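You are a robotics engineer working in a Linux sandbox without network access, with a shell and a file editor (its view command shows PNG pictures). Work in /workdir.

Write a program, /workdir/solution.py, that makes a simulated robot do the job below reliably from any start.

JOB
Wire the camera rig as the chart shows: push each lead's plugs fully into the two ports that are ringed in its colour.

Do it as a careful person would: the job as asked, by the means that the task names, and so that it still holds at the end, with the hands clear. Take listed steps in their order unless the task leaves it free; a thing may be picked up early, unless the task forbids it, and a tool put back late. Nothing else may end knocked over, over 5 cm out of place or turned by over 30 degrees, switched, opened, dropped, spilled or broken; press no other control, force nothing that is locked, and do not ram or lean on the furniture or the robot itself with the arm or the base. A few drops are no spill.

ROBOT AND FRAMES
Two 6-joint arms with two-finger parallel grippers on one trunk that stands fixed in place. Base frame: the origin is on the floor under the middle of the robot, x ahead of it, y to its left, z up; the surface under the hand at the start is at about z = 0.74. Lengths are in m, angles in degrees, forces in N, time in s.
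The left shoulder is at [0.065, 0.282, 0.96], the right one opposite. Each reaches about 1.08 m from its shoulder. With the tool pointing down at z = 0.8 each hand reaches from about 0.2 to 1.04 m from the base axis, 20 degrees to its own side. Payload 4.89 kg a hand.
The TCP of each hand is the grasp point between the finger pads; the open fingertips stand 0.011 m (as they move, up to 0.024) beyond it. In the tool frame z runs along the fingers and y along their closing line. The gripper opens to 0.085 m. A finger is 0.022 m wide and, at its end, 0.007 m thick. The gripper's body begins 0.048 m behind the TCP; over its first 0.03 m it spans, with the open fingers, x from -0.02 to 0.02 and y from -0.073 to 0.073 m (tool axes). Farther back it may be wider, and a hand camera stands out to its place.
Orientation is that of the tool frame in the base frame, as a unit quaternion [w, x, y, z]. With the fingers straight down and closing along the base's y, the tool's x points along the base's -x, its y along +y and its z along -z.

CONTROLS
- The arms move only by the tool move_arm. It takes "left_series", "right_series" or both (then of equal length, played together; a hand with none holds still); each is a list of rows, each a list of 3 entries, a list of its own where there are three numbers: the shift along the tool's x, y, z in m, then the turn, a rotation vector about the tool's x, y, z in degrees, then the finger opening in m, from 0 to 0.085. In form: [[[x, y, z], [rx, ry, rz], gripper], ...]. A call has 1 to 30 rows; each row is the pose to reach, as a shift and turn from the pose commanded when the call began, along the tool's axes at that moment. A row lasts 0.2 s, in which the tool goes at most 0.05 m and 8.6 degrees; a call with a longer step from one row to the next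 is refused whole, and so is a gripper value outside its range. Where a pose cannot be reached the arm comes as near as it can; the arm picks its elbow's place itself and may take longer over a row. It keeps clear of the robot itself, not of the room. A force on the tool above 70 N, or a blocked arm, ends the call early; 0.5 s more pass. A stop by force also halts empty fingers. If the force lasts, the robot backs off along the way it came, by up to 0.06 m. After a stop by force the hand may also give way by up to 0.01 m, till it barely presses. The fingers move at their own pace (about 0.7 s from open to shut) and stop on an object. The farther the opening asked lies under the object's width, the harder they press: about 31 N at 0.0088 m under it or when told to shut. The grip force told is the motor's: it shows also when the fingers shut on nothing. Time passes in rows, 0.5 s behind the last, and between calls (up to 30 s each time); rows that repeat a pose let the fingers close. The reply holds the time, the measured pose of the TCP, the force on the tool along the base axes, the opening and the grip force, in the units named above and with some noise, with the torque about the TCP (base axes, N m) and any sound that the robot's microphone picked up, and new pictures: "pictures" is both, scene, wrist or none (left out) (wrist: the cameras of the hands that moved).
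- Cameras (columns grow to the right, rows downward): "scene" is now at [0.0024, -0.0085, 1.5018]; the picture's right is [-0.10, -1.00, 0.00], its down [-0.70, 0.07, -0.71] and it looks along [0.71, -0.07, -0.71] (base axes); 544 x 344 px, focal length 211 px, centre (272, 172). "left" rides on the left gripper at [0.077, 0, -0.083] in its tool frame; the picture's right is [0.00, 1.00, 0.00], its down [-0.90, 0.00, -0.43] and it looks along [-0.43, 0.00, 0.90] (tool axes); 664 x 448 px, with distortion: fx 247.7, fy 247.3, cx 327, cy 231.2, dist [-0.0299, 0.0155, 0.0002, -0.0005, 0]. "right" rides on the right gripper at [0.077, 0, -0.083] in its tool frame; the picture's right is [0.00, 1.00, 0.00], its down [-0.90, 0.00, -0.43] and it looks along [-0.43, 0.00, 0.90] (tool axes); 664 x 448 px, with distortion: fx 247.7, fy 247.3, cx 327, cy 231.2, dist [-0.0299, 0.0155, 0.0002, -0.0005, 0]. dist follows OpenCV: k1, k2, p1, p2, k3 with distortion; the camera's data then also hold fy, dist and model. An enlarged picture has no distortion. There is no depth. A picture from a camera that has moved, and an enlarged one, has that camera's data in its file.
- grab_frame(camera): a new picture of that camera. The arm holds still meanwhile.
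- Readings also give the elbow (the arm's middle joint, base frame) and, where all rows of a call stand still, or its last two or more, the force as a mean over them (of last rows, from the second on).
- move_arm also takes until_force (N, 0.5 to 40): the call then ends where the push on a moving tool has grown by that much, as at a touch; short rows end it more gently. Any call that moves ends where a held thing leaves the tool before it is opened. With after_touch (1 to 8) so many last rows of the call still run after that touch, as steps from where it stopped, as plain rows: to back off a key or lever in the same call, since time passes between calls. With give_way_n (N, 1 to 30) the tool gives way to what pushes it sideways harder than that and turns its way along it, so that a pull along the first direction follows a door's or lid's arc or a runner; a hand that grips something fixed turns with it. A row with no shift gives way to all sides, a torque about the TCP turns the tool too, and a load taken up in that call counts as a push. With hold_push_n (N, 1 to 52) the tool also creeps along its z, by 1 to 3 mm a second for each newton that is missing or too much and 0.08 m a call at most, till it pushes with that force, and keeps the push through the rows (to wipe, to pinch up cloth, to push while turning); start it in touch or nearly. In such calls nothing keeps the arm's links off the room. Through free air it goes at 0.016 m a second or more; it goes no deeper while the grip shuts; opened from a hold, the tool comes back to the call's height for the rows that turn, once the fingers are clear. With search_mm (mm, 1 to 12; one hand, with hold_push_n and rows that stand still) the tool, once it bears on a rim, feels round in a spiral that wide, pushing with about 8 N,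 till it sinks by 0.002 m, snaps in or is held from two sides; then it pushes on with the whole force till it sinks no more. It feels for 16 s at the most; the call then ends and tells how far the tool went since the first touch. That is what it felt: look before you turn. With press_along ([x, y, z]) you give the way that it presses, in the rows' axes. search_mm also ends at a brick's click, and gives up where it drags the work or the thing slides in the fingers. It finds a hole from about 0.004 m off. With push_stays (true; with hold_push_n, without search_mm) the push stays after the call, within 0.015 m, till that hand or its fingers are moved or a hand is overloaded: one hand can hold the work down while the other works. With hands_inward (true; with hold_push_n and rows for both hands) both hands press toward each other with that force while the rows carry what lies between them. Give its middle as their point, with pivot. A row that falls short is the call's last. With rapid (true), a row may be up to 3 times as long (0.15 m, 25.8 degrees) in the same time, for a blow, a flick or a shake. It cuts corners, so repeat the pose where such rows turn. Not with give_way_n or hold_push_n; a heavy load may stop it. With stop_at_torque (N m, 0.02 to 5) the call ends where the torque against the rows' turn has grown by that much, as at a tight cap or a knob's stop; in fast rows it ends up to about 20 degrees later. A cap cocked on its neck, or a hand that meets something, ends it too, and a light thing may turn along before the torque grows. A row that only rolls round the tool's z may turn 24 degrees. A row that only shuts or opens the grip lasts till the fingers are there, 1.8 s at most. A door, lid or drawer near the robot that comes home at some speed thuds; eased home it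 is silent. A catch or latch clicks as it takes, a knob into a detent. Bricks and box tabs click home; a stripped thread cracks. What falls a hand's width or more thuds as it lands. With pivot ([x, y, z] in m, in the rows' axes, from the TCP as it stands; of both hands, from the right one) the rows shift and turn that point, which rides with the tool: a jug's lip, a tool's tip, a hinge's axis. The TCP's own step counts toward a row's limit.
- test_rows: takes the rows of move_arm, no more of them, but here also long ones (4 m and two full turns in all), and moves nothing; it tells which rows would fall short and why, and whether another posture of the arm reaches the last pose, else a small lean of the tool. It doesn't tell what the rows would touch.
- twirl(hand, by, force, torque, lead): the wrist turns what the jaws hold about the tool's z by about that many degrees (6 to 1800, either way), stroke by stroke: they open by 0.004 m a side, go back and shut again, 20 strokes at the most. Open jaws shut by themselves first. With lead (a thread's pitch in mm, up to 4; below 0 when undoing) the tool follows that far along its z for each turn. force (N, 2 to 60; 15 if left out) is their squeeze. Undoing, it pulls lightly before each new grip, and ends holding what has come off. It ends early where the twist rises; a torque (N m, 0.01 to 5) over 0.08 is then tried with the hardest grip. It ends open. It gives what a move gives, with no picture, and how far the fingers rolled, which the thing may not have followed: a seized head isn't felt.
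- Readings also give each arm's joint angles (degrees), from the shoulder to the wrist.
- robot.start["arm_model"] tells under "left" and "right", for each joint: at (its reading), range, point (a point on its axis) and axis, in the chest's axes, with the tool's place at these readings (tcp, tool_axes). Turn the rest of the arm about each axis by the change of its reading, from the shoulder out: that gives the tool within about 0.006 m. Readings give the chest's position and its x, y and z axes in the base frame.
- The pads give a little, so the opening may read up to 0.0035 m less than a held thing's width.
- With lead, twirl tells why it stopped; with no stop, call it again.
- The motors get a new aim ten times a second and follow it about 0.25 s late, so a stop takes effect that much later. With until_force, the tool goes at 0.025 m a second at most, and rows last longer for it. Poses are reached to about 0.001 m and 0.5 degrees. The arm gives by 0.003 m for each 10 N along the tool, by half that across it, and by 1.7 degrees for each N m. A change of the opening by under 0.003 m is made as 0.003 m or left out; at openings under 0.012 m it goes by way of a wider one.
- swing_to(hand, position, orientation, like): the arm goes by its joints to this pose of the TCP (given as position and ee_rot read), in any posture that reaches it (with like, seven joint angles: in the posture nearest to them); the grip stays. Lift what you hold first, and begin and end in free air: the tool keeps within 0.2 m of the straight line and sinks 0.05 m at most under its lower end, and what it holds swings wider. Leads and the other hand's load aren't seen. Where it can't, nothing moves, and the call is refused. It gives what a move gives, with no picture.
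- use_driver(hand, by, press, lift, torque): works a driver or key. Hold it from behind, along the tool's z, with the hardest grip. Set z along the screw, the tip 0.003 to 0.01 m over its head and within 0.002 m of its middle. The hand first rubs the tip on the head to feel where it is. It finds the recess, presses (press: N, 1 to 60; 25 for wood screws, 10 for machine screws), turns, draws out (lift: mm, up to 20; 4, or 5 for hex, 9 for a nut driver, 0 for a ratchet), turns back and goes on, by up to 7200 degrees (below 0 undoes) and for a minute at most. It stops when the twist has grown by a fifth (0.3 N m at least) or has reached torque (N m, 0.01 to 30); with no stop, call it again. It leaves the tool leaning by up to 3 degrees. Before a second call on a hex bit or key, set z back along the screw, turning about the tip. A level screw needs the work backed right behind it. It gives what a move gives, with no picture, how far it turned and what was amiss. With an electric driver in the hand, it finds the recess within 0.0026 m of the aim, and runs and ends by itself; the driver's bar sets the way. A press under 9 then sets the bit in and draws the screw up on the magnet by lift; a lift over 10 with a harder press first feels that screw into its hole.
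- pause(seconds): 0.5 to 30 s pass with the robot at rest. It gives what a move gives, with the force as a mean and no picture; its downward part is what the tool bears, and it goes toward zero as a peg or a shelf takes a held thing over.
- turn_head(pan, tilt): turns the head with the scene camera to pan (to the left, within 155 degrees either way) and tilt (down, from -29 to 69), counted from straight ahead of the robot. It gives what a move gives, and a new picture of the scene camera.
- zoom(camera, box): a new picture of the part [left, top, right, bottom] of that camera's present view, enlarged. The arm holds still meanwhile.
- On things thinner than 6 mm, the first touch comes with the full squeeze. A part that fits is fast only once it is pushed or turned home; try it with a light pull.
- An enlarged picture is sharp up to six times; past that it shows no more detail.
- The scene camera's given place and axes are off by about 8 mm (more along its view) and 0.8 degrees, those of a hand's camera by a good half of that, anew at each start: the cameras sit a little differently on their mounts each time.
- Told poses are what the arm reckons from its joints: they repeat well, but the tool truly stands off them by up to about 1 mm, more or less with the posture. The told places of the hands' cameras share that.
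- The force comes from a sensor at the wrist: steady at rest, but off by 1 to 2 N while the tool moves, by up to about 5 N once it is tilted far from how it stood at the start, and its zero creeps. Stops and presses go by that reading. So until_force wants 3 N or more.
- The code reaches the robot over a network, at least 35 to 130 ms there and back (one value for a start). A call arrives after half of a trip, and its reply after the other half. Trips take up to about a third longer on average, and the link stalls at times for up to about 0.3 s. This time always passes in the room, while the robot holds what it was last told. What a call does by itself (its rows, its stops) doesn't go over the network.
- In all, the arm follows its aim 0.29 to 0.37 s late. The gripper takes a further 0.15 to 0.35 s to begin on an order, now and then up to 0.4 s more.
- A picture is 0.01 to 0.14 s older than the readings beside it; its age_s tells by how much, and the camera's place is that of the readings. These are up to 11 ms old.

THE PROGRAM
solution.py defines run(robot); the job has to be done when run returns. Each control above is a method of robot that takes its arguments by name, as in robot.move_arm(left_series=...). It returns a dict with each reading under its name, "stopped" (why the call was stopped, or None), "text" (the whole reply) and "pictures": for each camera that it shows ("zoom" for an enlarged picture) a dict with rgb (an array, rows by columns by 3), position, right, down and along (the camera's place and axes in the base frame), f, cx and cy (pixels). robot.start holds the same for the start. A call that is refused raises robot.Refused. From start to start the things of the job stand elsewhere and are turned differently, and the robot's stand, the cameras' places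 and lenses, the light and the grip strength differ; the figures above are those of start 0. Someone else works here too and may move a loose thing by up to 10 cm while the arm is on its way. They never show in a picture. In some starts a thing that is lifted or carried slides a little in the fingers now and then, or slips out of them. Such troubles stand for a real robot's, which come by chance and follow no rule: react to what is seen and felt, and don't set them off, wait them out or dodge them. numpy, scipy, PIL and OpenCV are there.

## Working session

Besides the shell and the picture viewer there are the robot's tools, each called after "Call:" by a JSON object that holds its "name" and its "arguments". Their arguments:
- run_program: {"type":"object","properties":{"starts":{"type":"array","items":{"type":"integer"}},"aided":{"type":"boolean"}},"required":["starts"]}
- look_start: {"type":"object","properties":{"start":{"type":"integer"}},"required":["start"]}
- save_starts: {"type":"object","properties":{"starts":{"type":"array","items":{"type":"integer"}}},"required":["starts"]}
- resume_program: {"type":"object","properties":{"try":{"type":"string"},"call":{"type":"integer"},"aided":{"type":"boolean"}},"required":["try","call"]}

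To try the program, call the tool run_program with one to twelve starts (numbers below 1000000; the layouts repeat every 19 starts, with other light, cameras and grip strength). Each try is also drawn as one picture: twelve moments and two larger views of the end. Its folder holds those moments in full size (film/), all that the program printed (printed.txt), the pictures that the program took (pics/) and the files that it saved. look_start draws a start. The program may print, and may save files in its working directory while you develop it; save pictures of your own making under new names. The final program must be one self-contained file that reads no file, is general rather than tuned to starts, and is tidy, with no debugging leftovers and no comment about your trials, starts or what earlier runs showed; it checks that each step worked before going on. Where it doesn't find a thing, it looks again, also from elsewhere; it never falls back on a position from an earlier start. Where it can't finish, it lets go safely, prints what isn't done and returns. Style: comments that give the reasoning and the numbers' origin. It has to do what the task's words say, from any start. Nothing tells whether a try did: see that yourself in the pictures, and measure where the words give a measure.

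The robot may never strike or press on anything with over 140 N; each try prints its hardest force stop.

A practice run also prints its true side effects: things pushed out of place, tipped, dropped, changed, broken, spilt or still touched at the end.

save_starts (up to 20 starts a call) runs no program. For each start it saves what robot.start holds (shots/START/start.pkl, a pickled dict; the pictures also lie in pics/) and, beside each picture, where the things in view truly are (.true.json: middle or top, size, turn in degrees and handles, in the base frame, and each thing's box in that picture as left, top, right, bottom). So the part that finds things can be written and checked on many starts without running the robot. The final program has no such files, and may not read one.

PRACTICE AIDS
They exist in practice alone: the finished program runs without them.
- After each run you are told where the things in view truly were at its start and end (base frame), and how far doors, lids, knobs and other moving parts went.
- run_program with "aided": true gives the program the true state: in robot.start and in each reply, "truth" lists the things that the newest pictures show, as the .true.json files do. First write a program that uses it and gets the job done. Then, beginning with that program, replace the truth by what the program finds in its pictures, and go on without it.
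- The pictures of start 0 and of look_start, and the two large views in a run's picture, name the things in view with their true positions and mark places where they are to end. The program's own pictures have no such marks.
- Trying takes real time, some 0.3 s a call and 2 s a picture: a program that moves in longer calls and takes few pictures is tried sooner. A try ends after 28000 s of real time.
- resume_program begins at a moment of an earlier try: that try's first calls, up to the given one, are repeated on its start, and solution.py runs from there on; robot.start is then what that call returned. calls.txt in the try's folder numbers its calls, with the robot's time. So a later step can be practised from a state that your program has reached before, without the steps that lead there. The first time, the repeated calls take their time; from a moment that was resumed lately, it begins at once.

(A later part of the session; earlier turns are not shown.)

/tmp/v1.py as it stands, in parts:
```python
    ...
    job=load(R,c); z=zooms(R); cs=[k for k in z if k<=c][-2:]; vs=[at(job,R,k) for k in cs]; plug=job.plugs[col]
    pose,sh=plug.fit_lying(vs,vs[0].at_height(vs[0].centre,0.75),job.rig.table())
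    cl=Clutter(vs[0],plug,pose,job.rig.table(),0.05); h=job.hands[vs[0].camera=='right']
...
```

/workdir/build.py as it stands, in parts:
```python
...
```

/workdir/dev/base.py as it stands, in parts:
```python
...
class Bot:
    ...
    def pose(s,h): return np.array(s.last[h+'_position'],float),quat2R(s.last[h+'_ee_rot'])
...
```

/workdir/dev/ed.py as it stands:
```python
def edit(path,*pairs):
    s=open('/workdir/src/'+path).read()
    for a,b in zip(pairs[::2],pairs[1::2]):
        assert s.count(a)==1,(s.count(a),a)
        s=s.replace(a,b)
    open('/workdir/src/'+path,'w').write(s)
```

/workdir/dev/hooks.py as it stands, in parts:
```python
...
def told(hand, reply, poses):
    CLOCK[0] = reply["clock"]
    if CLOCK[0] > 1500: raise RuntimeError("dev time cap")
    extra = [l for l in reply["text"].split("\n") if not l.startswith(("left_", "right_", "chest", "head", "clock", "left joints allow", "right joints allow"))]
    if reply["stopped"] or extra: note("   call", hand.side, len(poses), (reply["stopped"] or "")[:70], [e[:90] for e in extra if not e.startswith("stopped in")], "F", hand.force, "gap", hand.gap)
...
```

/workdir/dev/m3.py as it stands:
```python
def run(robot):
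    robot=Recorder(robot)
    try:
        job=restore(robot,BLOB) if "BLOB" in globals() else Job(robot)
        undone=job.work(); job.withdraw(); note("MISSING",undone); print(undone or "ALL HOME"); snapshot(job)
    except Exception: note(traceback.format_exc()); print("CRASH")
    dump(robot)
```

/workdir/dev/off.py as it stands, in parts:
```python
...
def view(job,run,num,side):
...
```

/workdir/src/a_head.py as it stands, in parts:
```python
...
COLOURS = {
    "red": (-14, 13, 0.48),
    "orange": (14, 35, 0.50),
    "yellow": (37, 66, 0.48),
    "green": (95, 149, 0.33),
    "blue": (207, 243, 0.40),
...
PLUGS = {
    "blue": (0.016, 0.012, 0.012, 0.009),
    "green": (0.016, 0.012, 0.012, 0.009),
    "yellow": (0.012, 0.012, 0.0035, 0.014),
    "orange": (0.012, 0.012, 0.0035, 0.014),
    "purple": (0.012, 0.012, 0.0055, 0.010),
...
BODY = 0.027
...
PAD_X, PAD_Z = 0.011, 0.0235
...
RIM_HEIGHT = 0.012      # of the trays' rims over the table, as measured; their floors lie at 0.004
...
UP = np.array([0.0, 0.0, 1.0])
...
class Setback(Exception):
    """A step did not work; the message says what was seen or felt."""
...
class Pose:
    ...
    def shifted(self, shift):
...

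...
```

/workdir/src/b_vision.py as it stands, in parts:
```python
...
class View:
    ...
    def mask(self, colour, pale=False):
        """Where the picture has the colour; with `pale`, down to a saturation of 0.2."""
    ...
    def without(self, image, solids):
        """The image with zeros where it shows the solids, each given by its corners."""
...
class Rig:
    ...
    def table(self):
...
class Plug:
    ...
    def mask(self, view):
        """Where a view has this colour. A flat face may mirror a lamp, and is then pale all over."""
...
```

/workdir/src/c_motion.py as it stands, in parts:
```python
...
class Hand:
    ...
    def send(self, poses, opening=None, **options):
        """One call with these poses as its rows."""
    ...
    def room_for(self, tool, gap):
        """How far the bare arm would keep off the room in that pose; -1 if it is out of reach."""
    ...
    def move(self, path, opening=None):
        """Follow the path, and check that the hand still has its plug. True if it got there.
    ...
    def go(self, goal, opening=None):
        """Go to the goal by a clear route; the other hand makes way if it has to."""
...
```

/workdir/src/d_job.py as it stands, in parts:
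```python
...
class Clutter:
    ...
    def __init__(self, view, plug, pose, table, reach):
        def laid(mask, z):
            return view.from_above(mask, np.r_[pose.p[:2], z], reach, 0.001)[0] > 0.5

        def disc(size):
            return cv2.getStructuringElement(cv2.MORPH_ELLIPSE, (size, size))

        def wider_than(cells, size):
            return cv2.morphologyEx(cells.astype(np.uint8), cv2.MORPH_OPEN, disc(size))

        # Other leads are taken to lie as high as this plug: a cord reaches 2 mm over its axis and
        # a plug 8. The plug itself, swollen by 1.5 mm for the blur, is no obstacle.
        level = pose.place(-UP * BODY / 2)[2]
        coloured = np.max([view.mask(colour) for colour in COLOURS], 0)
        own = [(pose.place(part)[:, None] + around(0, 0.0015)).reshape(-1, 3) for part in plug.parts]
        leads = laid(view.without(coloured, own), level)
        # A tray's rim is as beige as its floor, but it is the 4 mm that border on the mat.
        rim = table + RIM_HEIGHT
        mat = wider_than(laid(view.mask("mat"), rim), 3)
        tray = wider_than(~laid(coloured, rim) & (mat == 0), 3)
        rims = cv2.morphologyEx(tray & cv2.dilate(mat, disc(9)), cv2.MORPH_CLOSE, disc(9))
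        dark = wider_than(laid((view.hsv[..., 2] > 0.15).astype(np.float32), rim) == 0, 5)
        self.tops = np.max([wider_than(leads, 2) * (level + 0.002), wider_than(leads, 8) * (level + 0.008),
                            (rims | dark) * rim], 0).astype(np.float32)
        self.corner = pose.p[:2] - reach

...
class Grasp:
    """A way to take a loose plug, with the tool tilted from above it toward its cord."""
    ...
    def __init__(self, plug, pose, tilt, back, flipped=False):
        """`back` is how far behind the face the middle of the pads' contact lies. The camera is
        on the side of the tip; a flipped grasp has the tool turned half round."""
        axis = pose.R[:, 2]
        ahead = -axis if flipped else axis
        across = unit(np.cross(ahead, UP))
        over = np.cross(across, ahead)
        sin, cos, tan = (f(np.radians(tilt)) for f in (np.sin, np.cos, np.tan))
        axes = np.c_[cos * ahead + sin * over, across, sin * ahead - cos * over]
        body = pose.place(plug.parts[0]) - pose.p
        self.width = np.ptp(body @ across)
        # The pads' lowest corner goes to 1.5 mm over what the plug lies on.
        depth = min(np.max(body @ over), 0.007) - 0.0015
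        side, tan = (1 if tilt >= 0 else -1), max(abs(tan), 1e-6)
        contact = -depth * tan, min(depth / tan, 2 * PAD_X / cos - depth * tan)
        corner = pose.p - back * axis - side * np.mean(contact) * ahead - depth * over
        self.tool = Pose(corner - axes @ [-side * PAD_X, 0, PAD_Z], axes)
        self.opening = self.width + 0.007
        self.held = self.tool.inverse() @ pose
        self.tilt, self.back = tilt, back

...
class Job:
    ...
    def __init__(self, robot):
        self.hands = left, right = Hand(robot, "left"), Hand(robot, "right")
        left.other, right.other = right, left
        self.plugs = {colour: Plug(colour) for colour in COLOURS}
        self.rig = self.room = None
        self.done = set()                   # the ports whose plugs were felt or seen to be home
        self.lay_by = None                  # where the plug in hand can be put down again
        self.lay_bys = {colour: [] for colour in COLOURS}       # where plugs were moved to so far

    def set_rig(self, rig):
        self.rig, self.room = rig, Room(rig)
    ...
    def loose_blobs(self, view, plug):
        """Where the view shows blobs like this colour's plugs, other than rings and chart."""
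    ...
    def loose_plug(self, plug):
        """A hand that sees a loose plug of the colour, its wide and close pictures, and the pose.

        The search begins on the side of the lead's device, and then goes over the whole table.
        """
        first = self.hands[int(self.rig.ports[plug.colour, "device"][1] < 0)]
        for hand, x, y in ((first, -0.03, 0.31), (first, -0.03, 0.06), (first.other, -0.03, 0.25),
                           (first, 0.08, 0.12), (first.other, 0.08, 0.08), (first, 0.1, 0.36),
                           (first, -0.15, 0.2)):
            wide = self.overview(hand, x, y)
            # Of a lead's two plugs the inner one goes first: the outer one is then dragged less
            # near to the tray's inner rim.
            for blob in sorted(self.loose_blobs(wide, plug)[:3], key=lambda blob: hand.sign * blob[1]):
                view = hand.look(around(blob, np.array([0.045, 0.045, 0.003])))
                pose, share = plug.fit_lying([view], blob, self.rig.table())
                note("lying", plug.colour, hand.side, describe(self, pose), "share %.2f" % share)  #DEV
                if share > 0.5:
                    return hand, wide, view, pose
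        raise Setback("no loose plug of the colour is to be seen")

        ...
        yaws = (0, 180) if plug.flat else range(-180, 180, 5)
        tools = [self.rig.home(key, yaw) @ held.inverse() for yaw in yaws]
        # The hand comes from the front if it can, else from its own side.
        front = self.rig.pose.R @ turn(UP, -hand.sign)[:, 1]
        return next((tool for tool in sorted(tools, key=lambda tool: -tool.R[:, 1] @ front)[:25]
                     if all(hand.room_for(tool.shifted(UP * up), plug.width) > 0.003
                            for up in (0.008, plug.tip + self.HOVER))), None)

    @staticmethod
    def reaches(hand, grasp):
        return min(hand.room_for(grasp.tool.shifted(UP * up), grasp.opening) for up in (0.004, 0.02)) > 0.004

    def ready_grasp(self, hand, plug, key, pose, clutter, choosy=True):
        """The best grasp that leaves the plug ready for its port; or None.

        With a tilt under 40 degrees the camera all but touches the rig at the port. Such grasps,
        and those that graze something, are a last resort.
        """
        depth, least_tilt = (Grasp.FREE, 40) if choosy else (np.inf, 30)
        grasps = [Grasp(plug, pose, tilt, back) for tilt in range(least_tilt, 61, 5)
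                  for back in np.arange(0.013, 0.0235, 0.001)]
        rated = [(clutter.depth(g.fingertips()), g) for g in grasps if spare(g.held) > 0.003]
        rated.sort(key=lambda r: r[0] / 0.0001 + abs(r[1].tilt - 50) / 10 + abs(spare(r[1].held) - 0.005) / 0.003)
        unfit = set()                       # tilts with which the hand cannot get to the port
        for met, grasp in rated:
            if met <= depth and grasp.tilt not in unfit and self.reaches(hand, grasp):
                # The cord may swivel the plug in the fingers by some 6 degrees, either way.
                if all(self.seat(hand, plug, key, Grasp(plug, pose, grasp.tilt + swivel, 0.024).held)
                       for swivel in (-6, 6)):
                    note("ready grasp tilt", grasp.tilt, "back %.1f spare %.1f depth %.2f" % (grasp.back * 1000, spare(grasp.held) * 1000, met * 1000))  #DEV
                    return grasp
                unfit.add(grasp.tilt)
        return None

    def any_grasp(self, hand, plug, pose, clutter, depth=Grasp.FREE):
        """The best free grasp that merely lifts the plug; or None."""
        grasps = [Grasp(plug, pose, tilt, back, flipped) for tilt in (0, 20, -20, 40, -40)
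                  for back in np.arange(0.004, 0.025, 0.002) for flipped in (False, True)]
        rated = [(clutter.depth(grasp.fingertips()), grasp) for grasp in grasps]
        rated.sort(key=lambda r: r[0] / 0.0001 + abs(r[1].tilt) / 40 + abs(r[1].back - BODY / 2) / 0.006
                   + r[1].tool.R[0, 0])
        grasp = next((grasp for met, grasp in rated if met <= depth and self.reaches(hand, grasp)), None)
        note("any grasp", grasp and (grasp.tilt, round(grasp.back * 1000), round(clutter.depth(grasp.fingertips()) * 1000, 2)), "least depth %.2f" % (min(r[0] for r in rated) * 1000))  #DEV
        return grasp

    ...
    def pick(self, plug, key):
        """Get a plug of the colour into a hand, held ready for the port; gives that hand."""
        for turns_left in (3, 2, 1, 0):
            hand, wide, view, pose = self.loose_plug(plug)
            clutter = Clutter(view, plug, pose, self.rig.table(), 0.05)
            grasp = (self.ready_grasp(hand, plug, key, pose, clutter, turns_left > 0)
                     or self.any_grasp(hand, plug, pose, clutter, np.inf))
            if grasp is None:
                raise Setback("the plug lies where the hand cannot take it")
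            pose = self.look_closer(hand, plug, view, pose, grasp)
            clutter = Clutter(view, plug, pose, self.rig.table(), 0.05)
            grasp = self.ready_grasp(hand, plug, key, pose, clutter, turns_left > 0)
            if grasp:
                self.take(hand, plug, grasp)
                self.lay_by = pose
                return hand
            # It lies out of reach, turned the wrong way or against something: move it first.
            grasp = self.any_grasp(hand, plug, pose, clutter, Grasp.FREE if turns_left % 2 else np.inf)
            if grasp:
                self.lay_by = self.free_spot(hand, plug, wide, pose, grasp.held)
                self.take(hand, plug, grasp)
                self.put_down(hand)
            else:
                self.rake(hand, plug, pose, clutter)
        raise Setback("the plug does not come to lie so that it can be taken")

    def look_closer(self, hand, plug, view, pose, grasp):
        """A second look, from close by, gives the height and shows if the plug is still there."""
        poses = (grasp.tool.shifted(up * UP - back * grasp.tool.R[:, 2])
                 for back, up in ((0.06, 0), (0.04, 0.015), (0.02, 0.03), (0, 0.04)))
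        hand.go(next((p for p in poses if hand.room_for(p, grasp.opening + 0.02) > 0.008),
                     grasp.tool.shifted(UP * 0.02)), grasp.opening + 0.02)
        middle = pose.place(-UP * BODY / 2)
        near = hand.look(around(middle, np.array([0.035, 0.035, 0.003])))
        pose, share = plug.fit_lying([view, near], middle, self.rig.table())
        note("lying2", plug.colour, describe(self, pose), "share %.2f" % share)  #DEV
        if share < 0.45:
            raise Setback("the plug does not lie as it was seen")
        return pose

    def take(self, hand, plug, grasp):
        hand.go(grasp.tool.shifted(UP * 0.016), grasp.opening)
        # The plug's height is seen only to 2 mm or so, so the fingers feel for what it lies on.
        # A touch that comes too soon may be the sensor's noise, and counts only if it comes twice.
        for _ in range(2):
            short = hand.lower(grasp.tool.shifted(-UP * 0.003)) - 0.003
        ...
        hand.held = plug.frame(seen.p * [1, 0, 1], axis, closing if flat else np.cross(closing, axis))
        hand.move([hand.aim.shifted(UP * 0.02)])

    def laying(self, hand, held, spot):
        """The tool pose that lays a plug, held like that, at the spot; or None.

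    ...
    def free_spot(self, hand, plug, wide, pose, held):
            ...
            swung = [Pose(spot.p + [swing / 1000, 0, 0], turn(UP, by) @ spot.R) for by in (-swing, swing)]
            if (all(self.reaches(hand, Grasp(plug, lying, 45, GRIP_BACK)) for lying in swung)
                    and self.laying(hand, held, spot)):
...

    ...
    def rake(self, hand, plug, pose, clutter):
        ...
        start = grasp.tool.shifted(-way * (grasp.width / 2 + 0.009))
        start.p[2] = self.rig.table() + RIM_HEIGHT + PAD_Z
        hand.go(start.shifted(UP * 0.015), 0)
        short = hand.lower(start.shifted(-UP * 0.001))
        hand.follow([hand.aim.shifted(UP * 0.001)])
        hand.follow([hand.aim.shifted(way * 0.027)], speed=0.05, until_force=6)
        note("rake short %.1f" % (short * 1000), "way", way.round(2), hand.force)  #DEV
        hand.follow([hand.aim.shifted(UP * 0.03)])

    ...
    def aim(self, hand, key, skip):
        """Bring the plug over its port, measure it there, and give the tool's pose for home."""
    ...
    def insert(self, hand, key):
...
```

View /workdir/dev/m1.png

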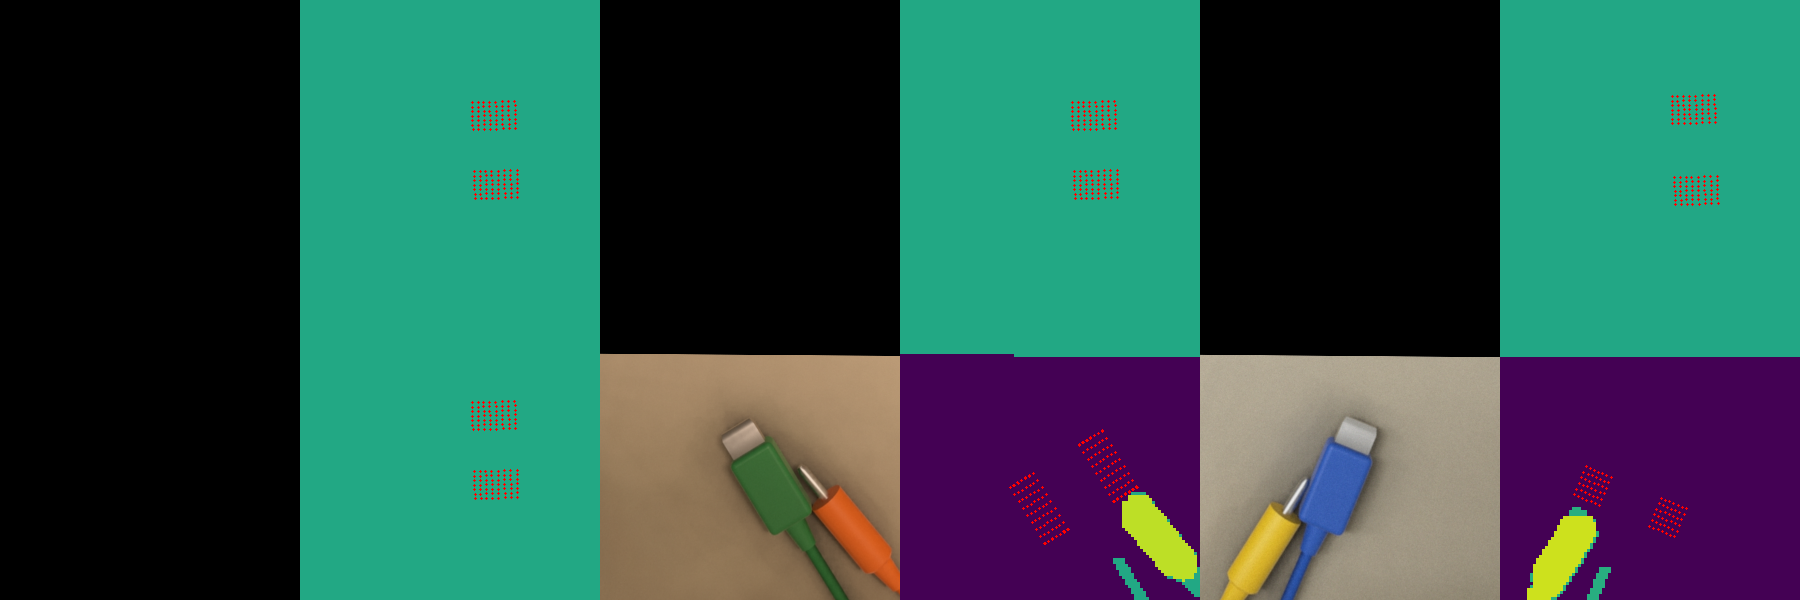

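```bash
cd /workdir; cat > /tmp/e1.py <<'E'
import sys; sys.path.insert(0,'/workdir/dev')
from ed import edit
edit('d_job.py',
'''        leads = laid(view.without(coloured, own), level)
''','''        leads, bodies = np.zeros((2, *laid(coloured, level).shape), np.uint8)
        for colour, (_, _, tip_width, tip) in PLUGS.items():
            lead = laid(view.without(view.mask(colour), own), level)
            leads |= wider_than(lead, 2)
            bodies |= wider_than(lead, 8)
            # The metal tips have no colour, so each body is drawn out by a tip's length both ways.
            for outline in cv2.findContours(wider_than(lead, 8), cv2.RETR_EXTERNAL, cv2.CHAIN_APPROX_NONE)[0]:
                middle, sides, angle = cv2.minAreaRect(outline)
                drawn = [side + 2000 * tip if side == max(sides) else 1000 * tip_width for side in sides]
                cv2.fillConvexPoly(leads, cv2.boxPoints((middle, drawn, angle)).round().astype(np.int32), 1)
''',
'''        self.tops = np.max([wider_than(leads, 2) * (level + 0.002), wider_than(leads, 8) * (level + 0.008),
                            (rims | dark) * rim], 0).astype(np.float32)
''','''        self.tops = np.max([leads * (level + 0.002), bodies * (level + 0.008), (rims | dark) * rim], 0)
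''',
'''        corner = pose.p - back * axis - side * np.mean(contact) * ahead - depth * over
''','''        self.bite = pose.p - back * axis
        corner = self.bite - side * np.mean(contact) * ahead - depth * over
''',
'''        self.lay_bys = {colour: [] for colour in COLOURS}       # where plugs were moved to so far
''','''        self.lay_bys = {colour: [] for colour in COLOURS}       # where plugs were moved to so far
        self.failed = []                    # the grasps that did not work, and are not tried again
''',
'''            # near to the tray's inner rim.
            for blob in sorted(self.loose_blobs(wide, plug)[:3], key=lambda blob: hand.sign * blob[1]):
''','''            # near to the tray's inner rim. One that could not be taken makes way for the other.
            blobs = sorted(self.loose_blobs(wide, plug)[:3], key=lambda blob: hand.sign * blob[1])
            for blob in sorted(blobs, key=lambda blob: sum(
                    np.linalg.norm((grasp.bite - blob)[:2]) < 0.025 for grasp in self.failed)):
''',
'''    @staticmethod
    def reaches(hand, grasp):
        return min(hand.room_for(grasp.tool.shifted(UP * up), grasp.opening) for up in (0.004, 0.02)) > 0.004
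''','''    def possible(self, hand, grasp):
        """Whether the hand has room to come down into the grasp, and none like it has failed."""
        if any(np.linalg.norm(grasp.bite - failed.bite) < 0.005
               and grasp.tool.R[:, 2] @ failed.tool.R[:, 2] > 0.9 for failed in self.failed):
            return False
        return all(hand.room_for(grasp.tool.shifted(UP * up), grasp.opening) > 0.003 for up in (0.005, 0.016, 0.03))
''',
'''grasp.tilt not in unfit and self.reaches(hand, grasp)''','''grasp.tilt not in unfit and self.possible(hand, grasp)''',
'''if met <= depth and self.reaches(hand, grasp)), None)''','''if met <= depth and self.possible(hand, grasp)), None)''',
'''all(self.reaches(hand, Grasp(''','''all(self.possible(hand, Grasp(''',
'''                     or self.any_grasp(hand, plug, pose, clutter, np.inf))
            if grasp is None:
                raise Setback("the plug lies where the hand cannot take it")
''','''                     or self.any_grasp(hand, plug, pose, clutter, np.inf)
                     or Grasp(plug, pose, 0, BODY / 2, flipped=pose.R[0, 2] > 0))
''',
'''        poses = (grasp.tool.shifted(up * UP - back * grasp.tool.R[:, 2])
                 for back, up in ((0.06, 0), (0.04, 0.015), (0.02, 0.03), (0, 0.04)))
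        hand.go(next((p for p in poses if hand.room_for(p, grasp.opening + 0.02) > 0.008),
                     grasp.tool.shifted(UP * 0.02)), grasp.opening + 0.02)
''','''        poses = [grasp.tool.shifted(up * UP - back * grasp.tool.R[:, 2])
                 for back, up in ((0.06, 0), (0.04, 0.015), (0.02, 0.03), (0, 0.04), (0, 0.07), (0, 0.1), (0, 0.02))]
        wide = grasp.opening + 0.02
        hand.go(next((p for p in poses if hand.room_for(p, wide) > 0.008), poses[-1]), wide)
''',
'''    def take(self, hand, plug, grasp):
        hand.go(grasp.tool.shifted(UP * 0.016), grasp.opening)
''','''    def take(self, hand, plug, grasp):
        self.failed.append(grasp)           # till it has worked
        hand.send([hand.aim], grasp.opening)
        hand.go(grasp.tool.shifted(UP * 0.016))
''',
'''        hand.move([hand.aim.shifted(UP * 0.02)])

    def laying''','''        hand.move([hand.aim.shifted(UP * 0.02)])
        self.failed.remove(grasp)

    def laying''',
'''        start.p[2] = self.rig.table() + RIM_HEIGHT + PAD_Z
        hand.go(start.shifted(UP * 0.015), 0)
''','''        start.p[2] = self.rig.table() + RIM_HEIGHT + PAD_Z
        self.failed.append(grasp)
        if middle[2] > self.rig.table() + RIM_HEIGHT + 0.003 or hand.room_for(start.shifted(UP * 0.005), 0) < 0.003:
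            raise Setback("the plug lies where the hand cannot take it")
        hand.go(start.shifted(UP * 0.015), 0)
''')
E
python3 /tmp/e1.py; sed -i 's/vs\[0\].at_height(vs\[0\].centre,0.75)/vs[0].at_height(vs[0].size\/2,0.75)/' /tmp/v1.py; python3 /tmp/v1.py; grep -n "view.centre" src/*.py
```

```text
   0.0 #85 ready grasp tilt 40 back 23.0 spare 6.9 depth 0.00
   0.0 #160 ready grasp tilt 50 back 23.0 spare 8.1 depth 0.03
   0.0 #378 any grasp (-20, 14, np.float64(0.0)) least depth 0.00
   0.0 #499 ready grasp tilt 50 back 20.0 spare 5.1 depth 0.00
   0.0 #181 any grasp (20, 4, np.float64(0.0)) least depth 0.00
   0.0 #343 any grasp (20, 6, np.float64(0.0)) least depth 0.00
src/d_job.py:181:        blobs = plug.blobs(view, view.at_height(view.centre, self.rig.table() + 0.01), 0.33, hidden)
```

View /workdir/dev/m1.png

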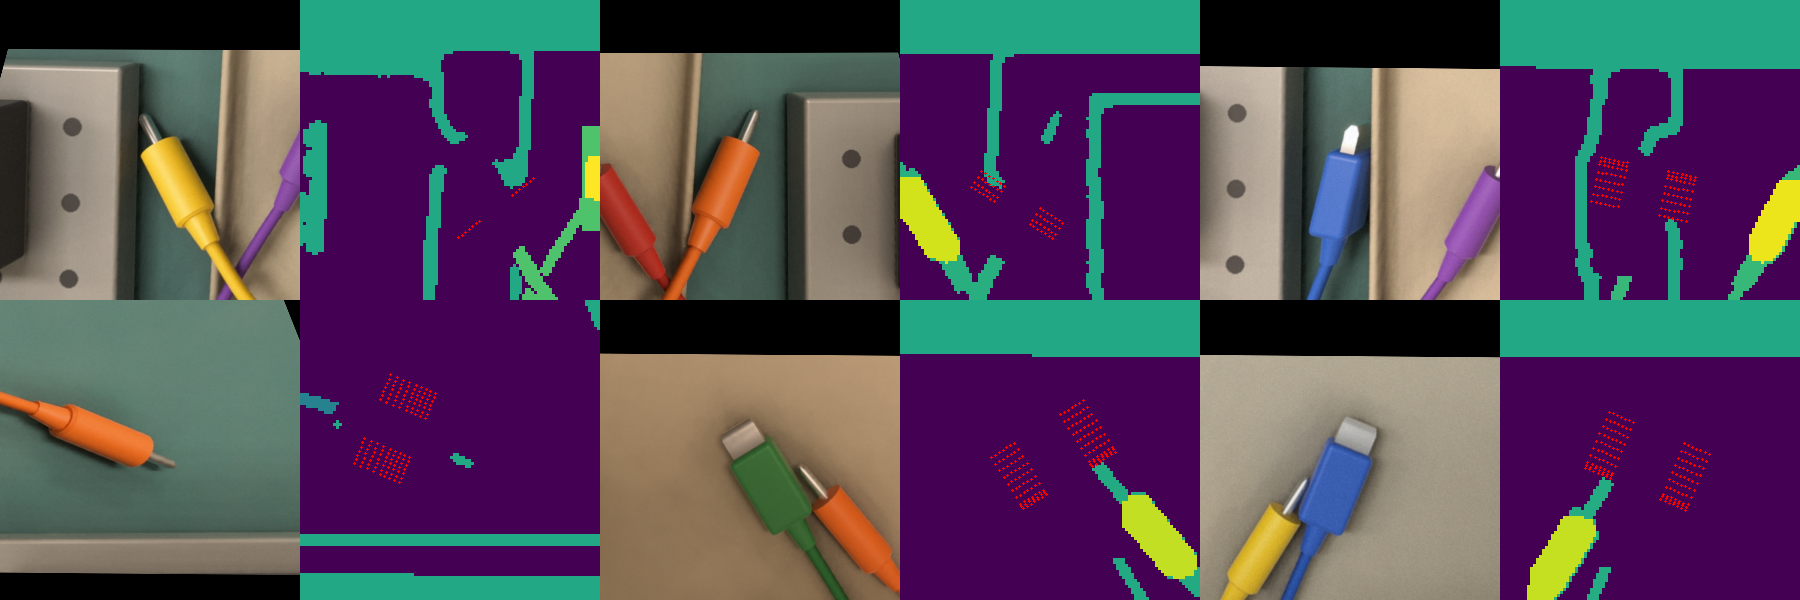

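```bash
cd /workdir; cat > /tmp/e1.py <<'E'
import sys; sys.path.insert(0,'/workdir/dev')
from ed import edit
edit('d_job.py',
'''        rims = cv2.morphologyEx(tray & cv2.dilate(mat, disc(9)), cv2.MORPH_CLOSE, disc(9))
''','''        for _ in range(16):                 # the mat goes on under a plug that lies along a rim
            mat = cv2.dilate(mat, disc(3)) & (tray == 0)
        rims = tray & cv2.dilate(mat, disc(9))
''')
E
python3 /tmp/e1.py; python3 /tmp/v1.py; sed -n 1,50p src/d_job.py
```

```text
   0.0 #85 ready grasp tilt 40 back 23.0 spare 6.9 depth 0.08
   0.0 #160 any grasp (20, 24, np.float64(0.25)) least depth 0.25
   0.0 #378 any grasp (40, 20, np.float64(0.8)) least depth 0.79
   0.0 #499 ready grasp tilt 50 back 20.0 spare 5.1 depth 0.00
   0.0 #181 any grasp (20, 4, np.float64(0.0)) least depth 0.00
   0.0 #343 any grasp (20, 6, np.float64(0.0)) least depth 0.00


# ---------------------------------------------------------------- taking a plug

class Clutter:
    """How high things stand round a plug that lies at `pose`, as far as one picture tells."""

    def __init__(self, view, plug, pose, table, reach):
        def laid(mask, z):
            return view.from_above(mask, np.r_[pose.p[:2], z], reach, 0.001)[0] > 0.5

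        def disc(size):
            return cv2.getStructuringElement(cv2.MORPH_ELLIPSE, (size, size))

        def wider_than(cells, size):
            return cv2.morphologyEx(cells.astype(np.uint8), cv2.MORPH_OPEN, disc(size))

        # Other leads are taken to lie as high as this plug: a cord reaches 2 mm over its axis and
        # a plug 8. The plug itself, swollen by 1.5 mm for the blur, is no obstacle.
        level = pose.place(-UP * BODY / 2)[2]
        coloured = np.max([view.mask(colour) for colour in COLOURS], 0)
        own = [(pose.place(part)[:, None] + around(0, 0.0015)).reshape(-1, 3) for part in plug.parts]
        leads, bodies = np.zeros((2, *laid(coloured, level).shape), np.uint8)
        for colour, (_, _, tip_width, tip) in PLUGS.items():
            lead = laid(view.without(view.mask(colour), own), level)
            leads |= wider_than(lead, 2)
            bodies |= wider_than(lead, 8)
            # The metal tips have no colour, so each body is drawn out by a tip's length both ways.
            for outline in cv2.findContours(wider_than(lead, 8), cv2.RETR_EXTERNAL, cv2.CHAIN_APPROX_NONE)[0]:
                middle, sides, angle = cv2.minAreaRect(outline)
                drawn = [side + 2000 * tip if side == max(sides) else 1000 * tip_width for side in sides]
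                cv2.fillConvexPoly(leads, cv2.boxPoints((middle, drawn, angle)).round().astype(np.int32), 1)
        # A tray's rim is as beige as its floor, but it is the 4 mm that border on the mat.
        rim = table + RIM_HEIGHT
        mat = wider_than(laid(view.mask("mat"), rim), 3)
        tray = wider_than(~laid(coloured, rim) & (mat == 0), 3)
        for _ in range(16):                 # the mat goes on under a plug that lies along a rim
            mat = cv2.dilate(mat, disc(3)) & (tray == 0)
        rims = tray & cv2.dilate(mat, disc(9))
        dark = wider_than(laid((view.hsv[..., 2] > 0.15).astype(np.float32), rim) == 0, 5)
        self.tops = np.max([leads * (level + 0.002), bodies * (level + 0.008), (rims | dark) * rim], 0)
        self.corner = pose.p[:2] - reach

    def depth(self, points):
        """How deep the points would stick in those things, as a root mean square."""
        cells = np.clip(np.round((points[:, :2] - self.corner) / 0.001), 0, len(self.tops) - 1)
        return np.sqrt(np.mean(np.maximum(0, self.tops[tuple(cells.astype(int).T)] - points[:, 2]) ** 2))


class Grasp:
```

View /workdir/dev/m1.png

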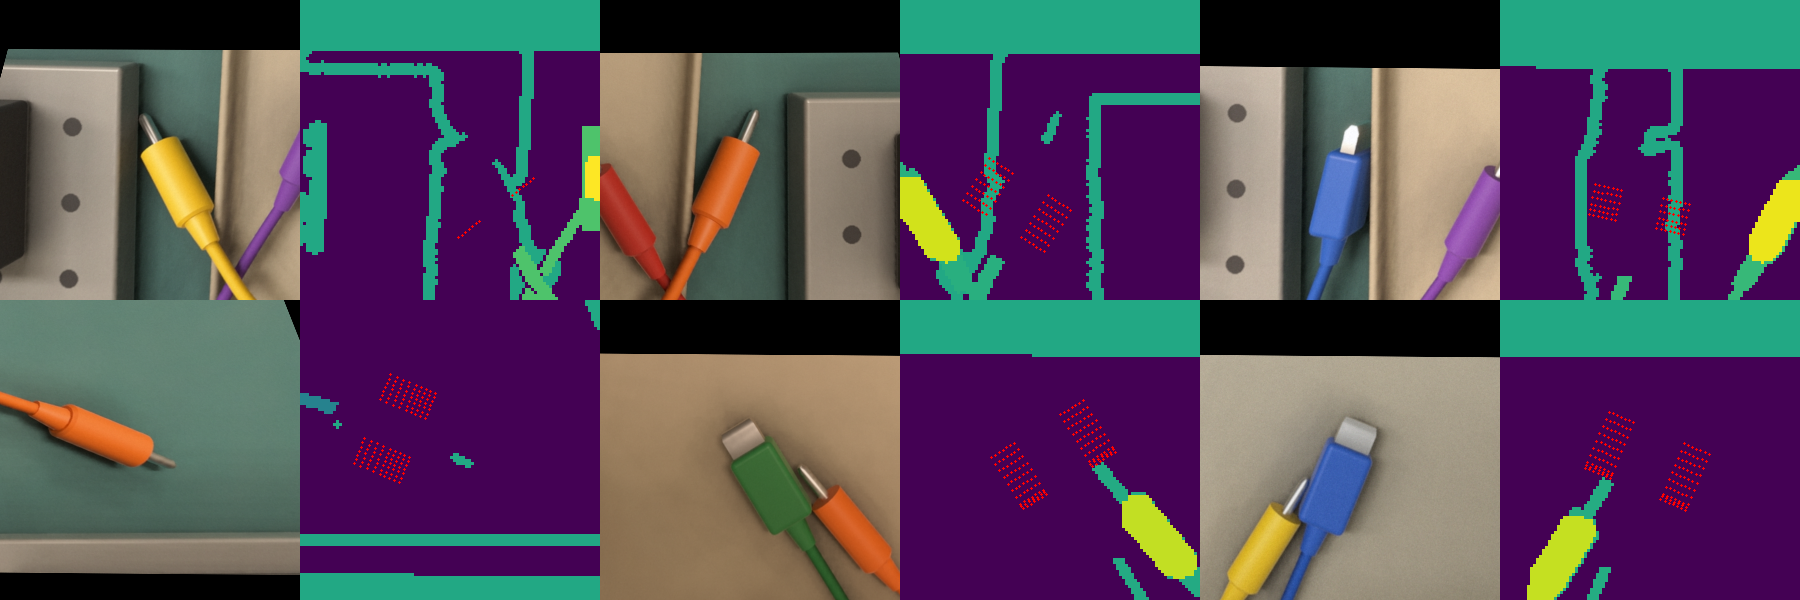

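```bash
cd /workdir; grep DONE runs/019_start1018/log.txt | tail -2; python3 build.py dev/m3.py 019_start1018 $(grep DONE runs/019_start1018/log.txt | tail -1 | sed 's/.*#\([0-9]*\).*/\1/')
```

```text
 511.3 #373 DONE ('purple', 'hub')
 545.0 #398 DONE ('red', 'hub')
```

Call:
{"name": "resume_program", "arguments": {"try": "019_start1018", "call": 398}}

```text
start 1018: the program ran to its end; ended at 698 s after 94 calls; force stops 0; side effects: none; picture: runs/020_start1018/film.png
truly, at the start (base frame, m): blue lead middle [0.749, 0.365, 0.746]; blue plug middle [0.632, 0.383, 0.75], turned -89.0 degrees; blue plug middle [0.632, 0.343, 0.75], turned -89.0 degrees; yellow lead middle [0.751, 0.284, 0.746]; yellow plug middle [0.631, 0.301, 0.75], turned -89.0 degrees; yellow plug middle [0.632, 0.261, 0.75], turned -89.0 degrees; purple lead middle [0.753, 0.202, 0.746]; purple plug middle [0.635, 0.219, 0.75], turned -89.0 degrees; purple plug middle [0.636, 0.179, 0.75], turned -89.0 degrees; red lead middle [0.778, -0.299, 0.746]; red plug middle [0.66, -0.28, 0.75], turned -90.0 degrees; red plug middle [0.661, -0.32, 0.75], turned -90.0 degrees; orange lead middle [0.778, -0.381, 0.746]; orange plug middle [0.658, -0.362, 0.75], turned -90.0 degrees; orange plug middle [0.659, -0.402, 0.75], turned -90.0 degrees; green lead middle [0.778, -0.464, 0.746]
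truly, at the end (base frame, m): blue lead middle [0.739, 0.047, 0.902]; blue plug middle [0.68, 0.052, 0.795], turned -84.0 degrees; blue plug middle [0.79, 0.09, 0.807], turned -83.0 degrees; yellow lead middle [0.73, 0.053, 0.881]; yellow plug middle [0.69, -0.036, 0.792], turned -95.0 degrees; yellow plug middle [0.796, 0.046, 0.804], turned -80.0 degrees; purple lead middle [0.741, -0.006, 0.862]; purple plug middle [0.7, -0.123, 0.794], turned -161.0 degrees; purple plug middle [0.802, -0.013, 0.812], turned -82.0 degrees; red lead middle [0.808, -0.164, 0.852]; red plug middle [0.809, -0.077, 0.8], turned -85.0 degrees; red plug middle [0.705, -0.167, 0.794], turned -11.0 degrees; orange lead middle [0.748, -0.145, 0.841]; orange plug middle [0.816, -0.136, 0.804], turned -86.0 degrees; orange plug middle [0.695, -0.079, 0.792], turned -23.0 degrees; green lead middle [0.76, -0.109, 0.802]
ALL HOME
```

```bash
cd /workdir; grep -v register runs/020_start1018/log.txt | grep -v "standing.*out -\?0\.[0-4]" | cut -c1-170
```

```text
 559.3 #408 standing ('orange', 'device') out 0.6 share 1.54 of 4
 559.3 #408 standing ('green', 'hub') out 1.5 share 2.15 of 4
 559.3 #408 standing ('yellow', 'hub') out 2.0 share 2.03 of 4
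 559.3 #408 standing ('red', 'hub') out -0.5 share 1.79 of 4
 579.1 #418 standing ('green', 'hub') out 1.3 share 3.19 of 8
 579.1 #418 standing ('yellow', 'hub') out 2.0 share 3.48 of 8
 595.3 #428 standing ('green', 'hub') out 1.5 share 2.23 of 4
 612.5 #438 standing ('green', 'hub') out 1.5 share 2.97 of 8
 619.8 #441   push left 2.1 off [-1.26 -1.3 ] F [0. 0. 0.] turn 0.81 
 621.0 #442   push left 2.0 off [-1.33 -0.86] F [-3.4  0.5  7.9] turn 0.33 
 622.3 #443   push left 1.0 off [-0.94 -0.36] F [-4.3 -1.6 12.9] turn 0.57 
 623.5 #444   push left 0.9 off [-1.01 -0.15] F [-5.2 -1.3 20.9] turn 0.89 
 624.8 #445   push left 0.7 off [-0.8  -0.17] F [-5.4  2.7 26.6] turn 0.44 
 626.0 #446   push left -1.7 off [-1.34 -0.18] F [-4.3  0.4 30.3] turn 0.33 
 627.3 #447   push left -4.0 off [-1.58 -0.14] F [-3.9 -2.1 33.4] turn 0.54 
 631.4 #450 DONE ('green', 'hub')
 644.5 #460 standing ('yellow', 'hub') out 1.9 share 2.10 of 4
 661.8 #470 standing ('yellow', 'hub') out 1.8 share 3.30 of 8
 669.3 #473   push left 1.7 off [-1.16 -1.67] F [0. 0. 0.] turn 0.24 
 670.6 #474   push left 1.8 off [-0.9 -0.9] F [-2.2 -0.9  6.3] turn 0.37 
 671.8 #475   push left 0.7 off [-0.21 -0.47] F [-3.  -1.   9.8] turn 0.33 
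 673.1 #476   push left -0.4 off [-0.38 -0.28] F [-2.8 -0.7 16.8] turn 0.44 
 674.3 #477   push left -0.7 off [-0.39 -0.36] F [-3.1  0.1 21.2] turn 0.46 
 675.6 #478   push left -5.1 off [-0.45 -0.08] F [-1.1 -1.2 21.2] turn 0.28 
 679.9 #481 DONE ('yellow', 'hub')
 692.8 #491 standing ('purple', 'device') out -0.5 share 1.93 of 4
 692.8 #491 standing ('red', 'hub') out -0.5 share 1.90 of 4
 697.5 #492 MISSING []
```

```bash
cd /workdir; sed -i 's/^JOB=\[\]; SEED=.*/JOB=[]; SEED=1; P_CARRY=0.12; P_PUSH=0.015; P_RIG=0.0/' dev/m4.py; sed -i 's/CLOCK\[0\] > 1500/CLOCK[0] > 1300/' dev/hooks.py; python3 build.py dev/m4.py
```

```text
(no output)
```

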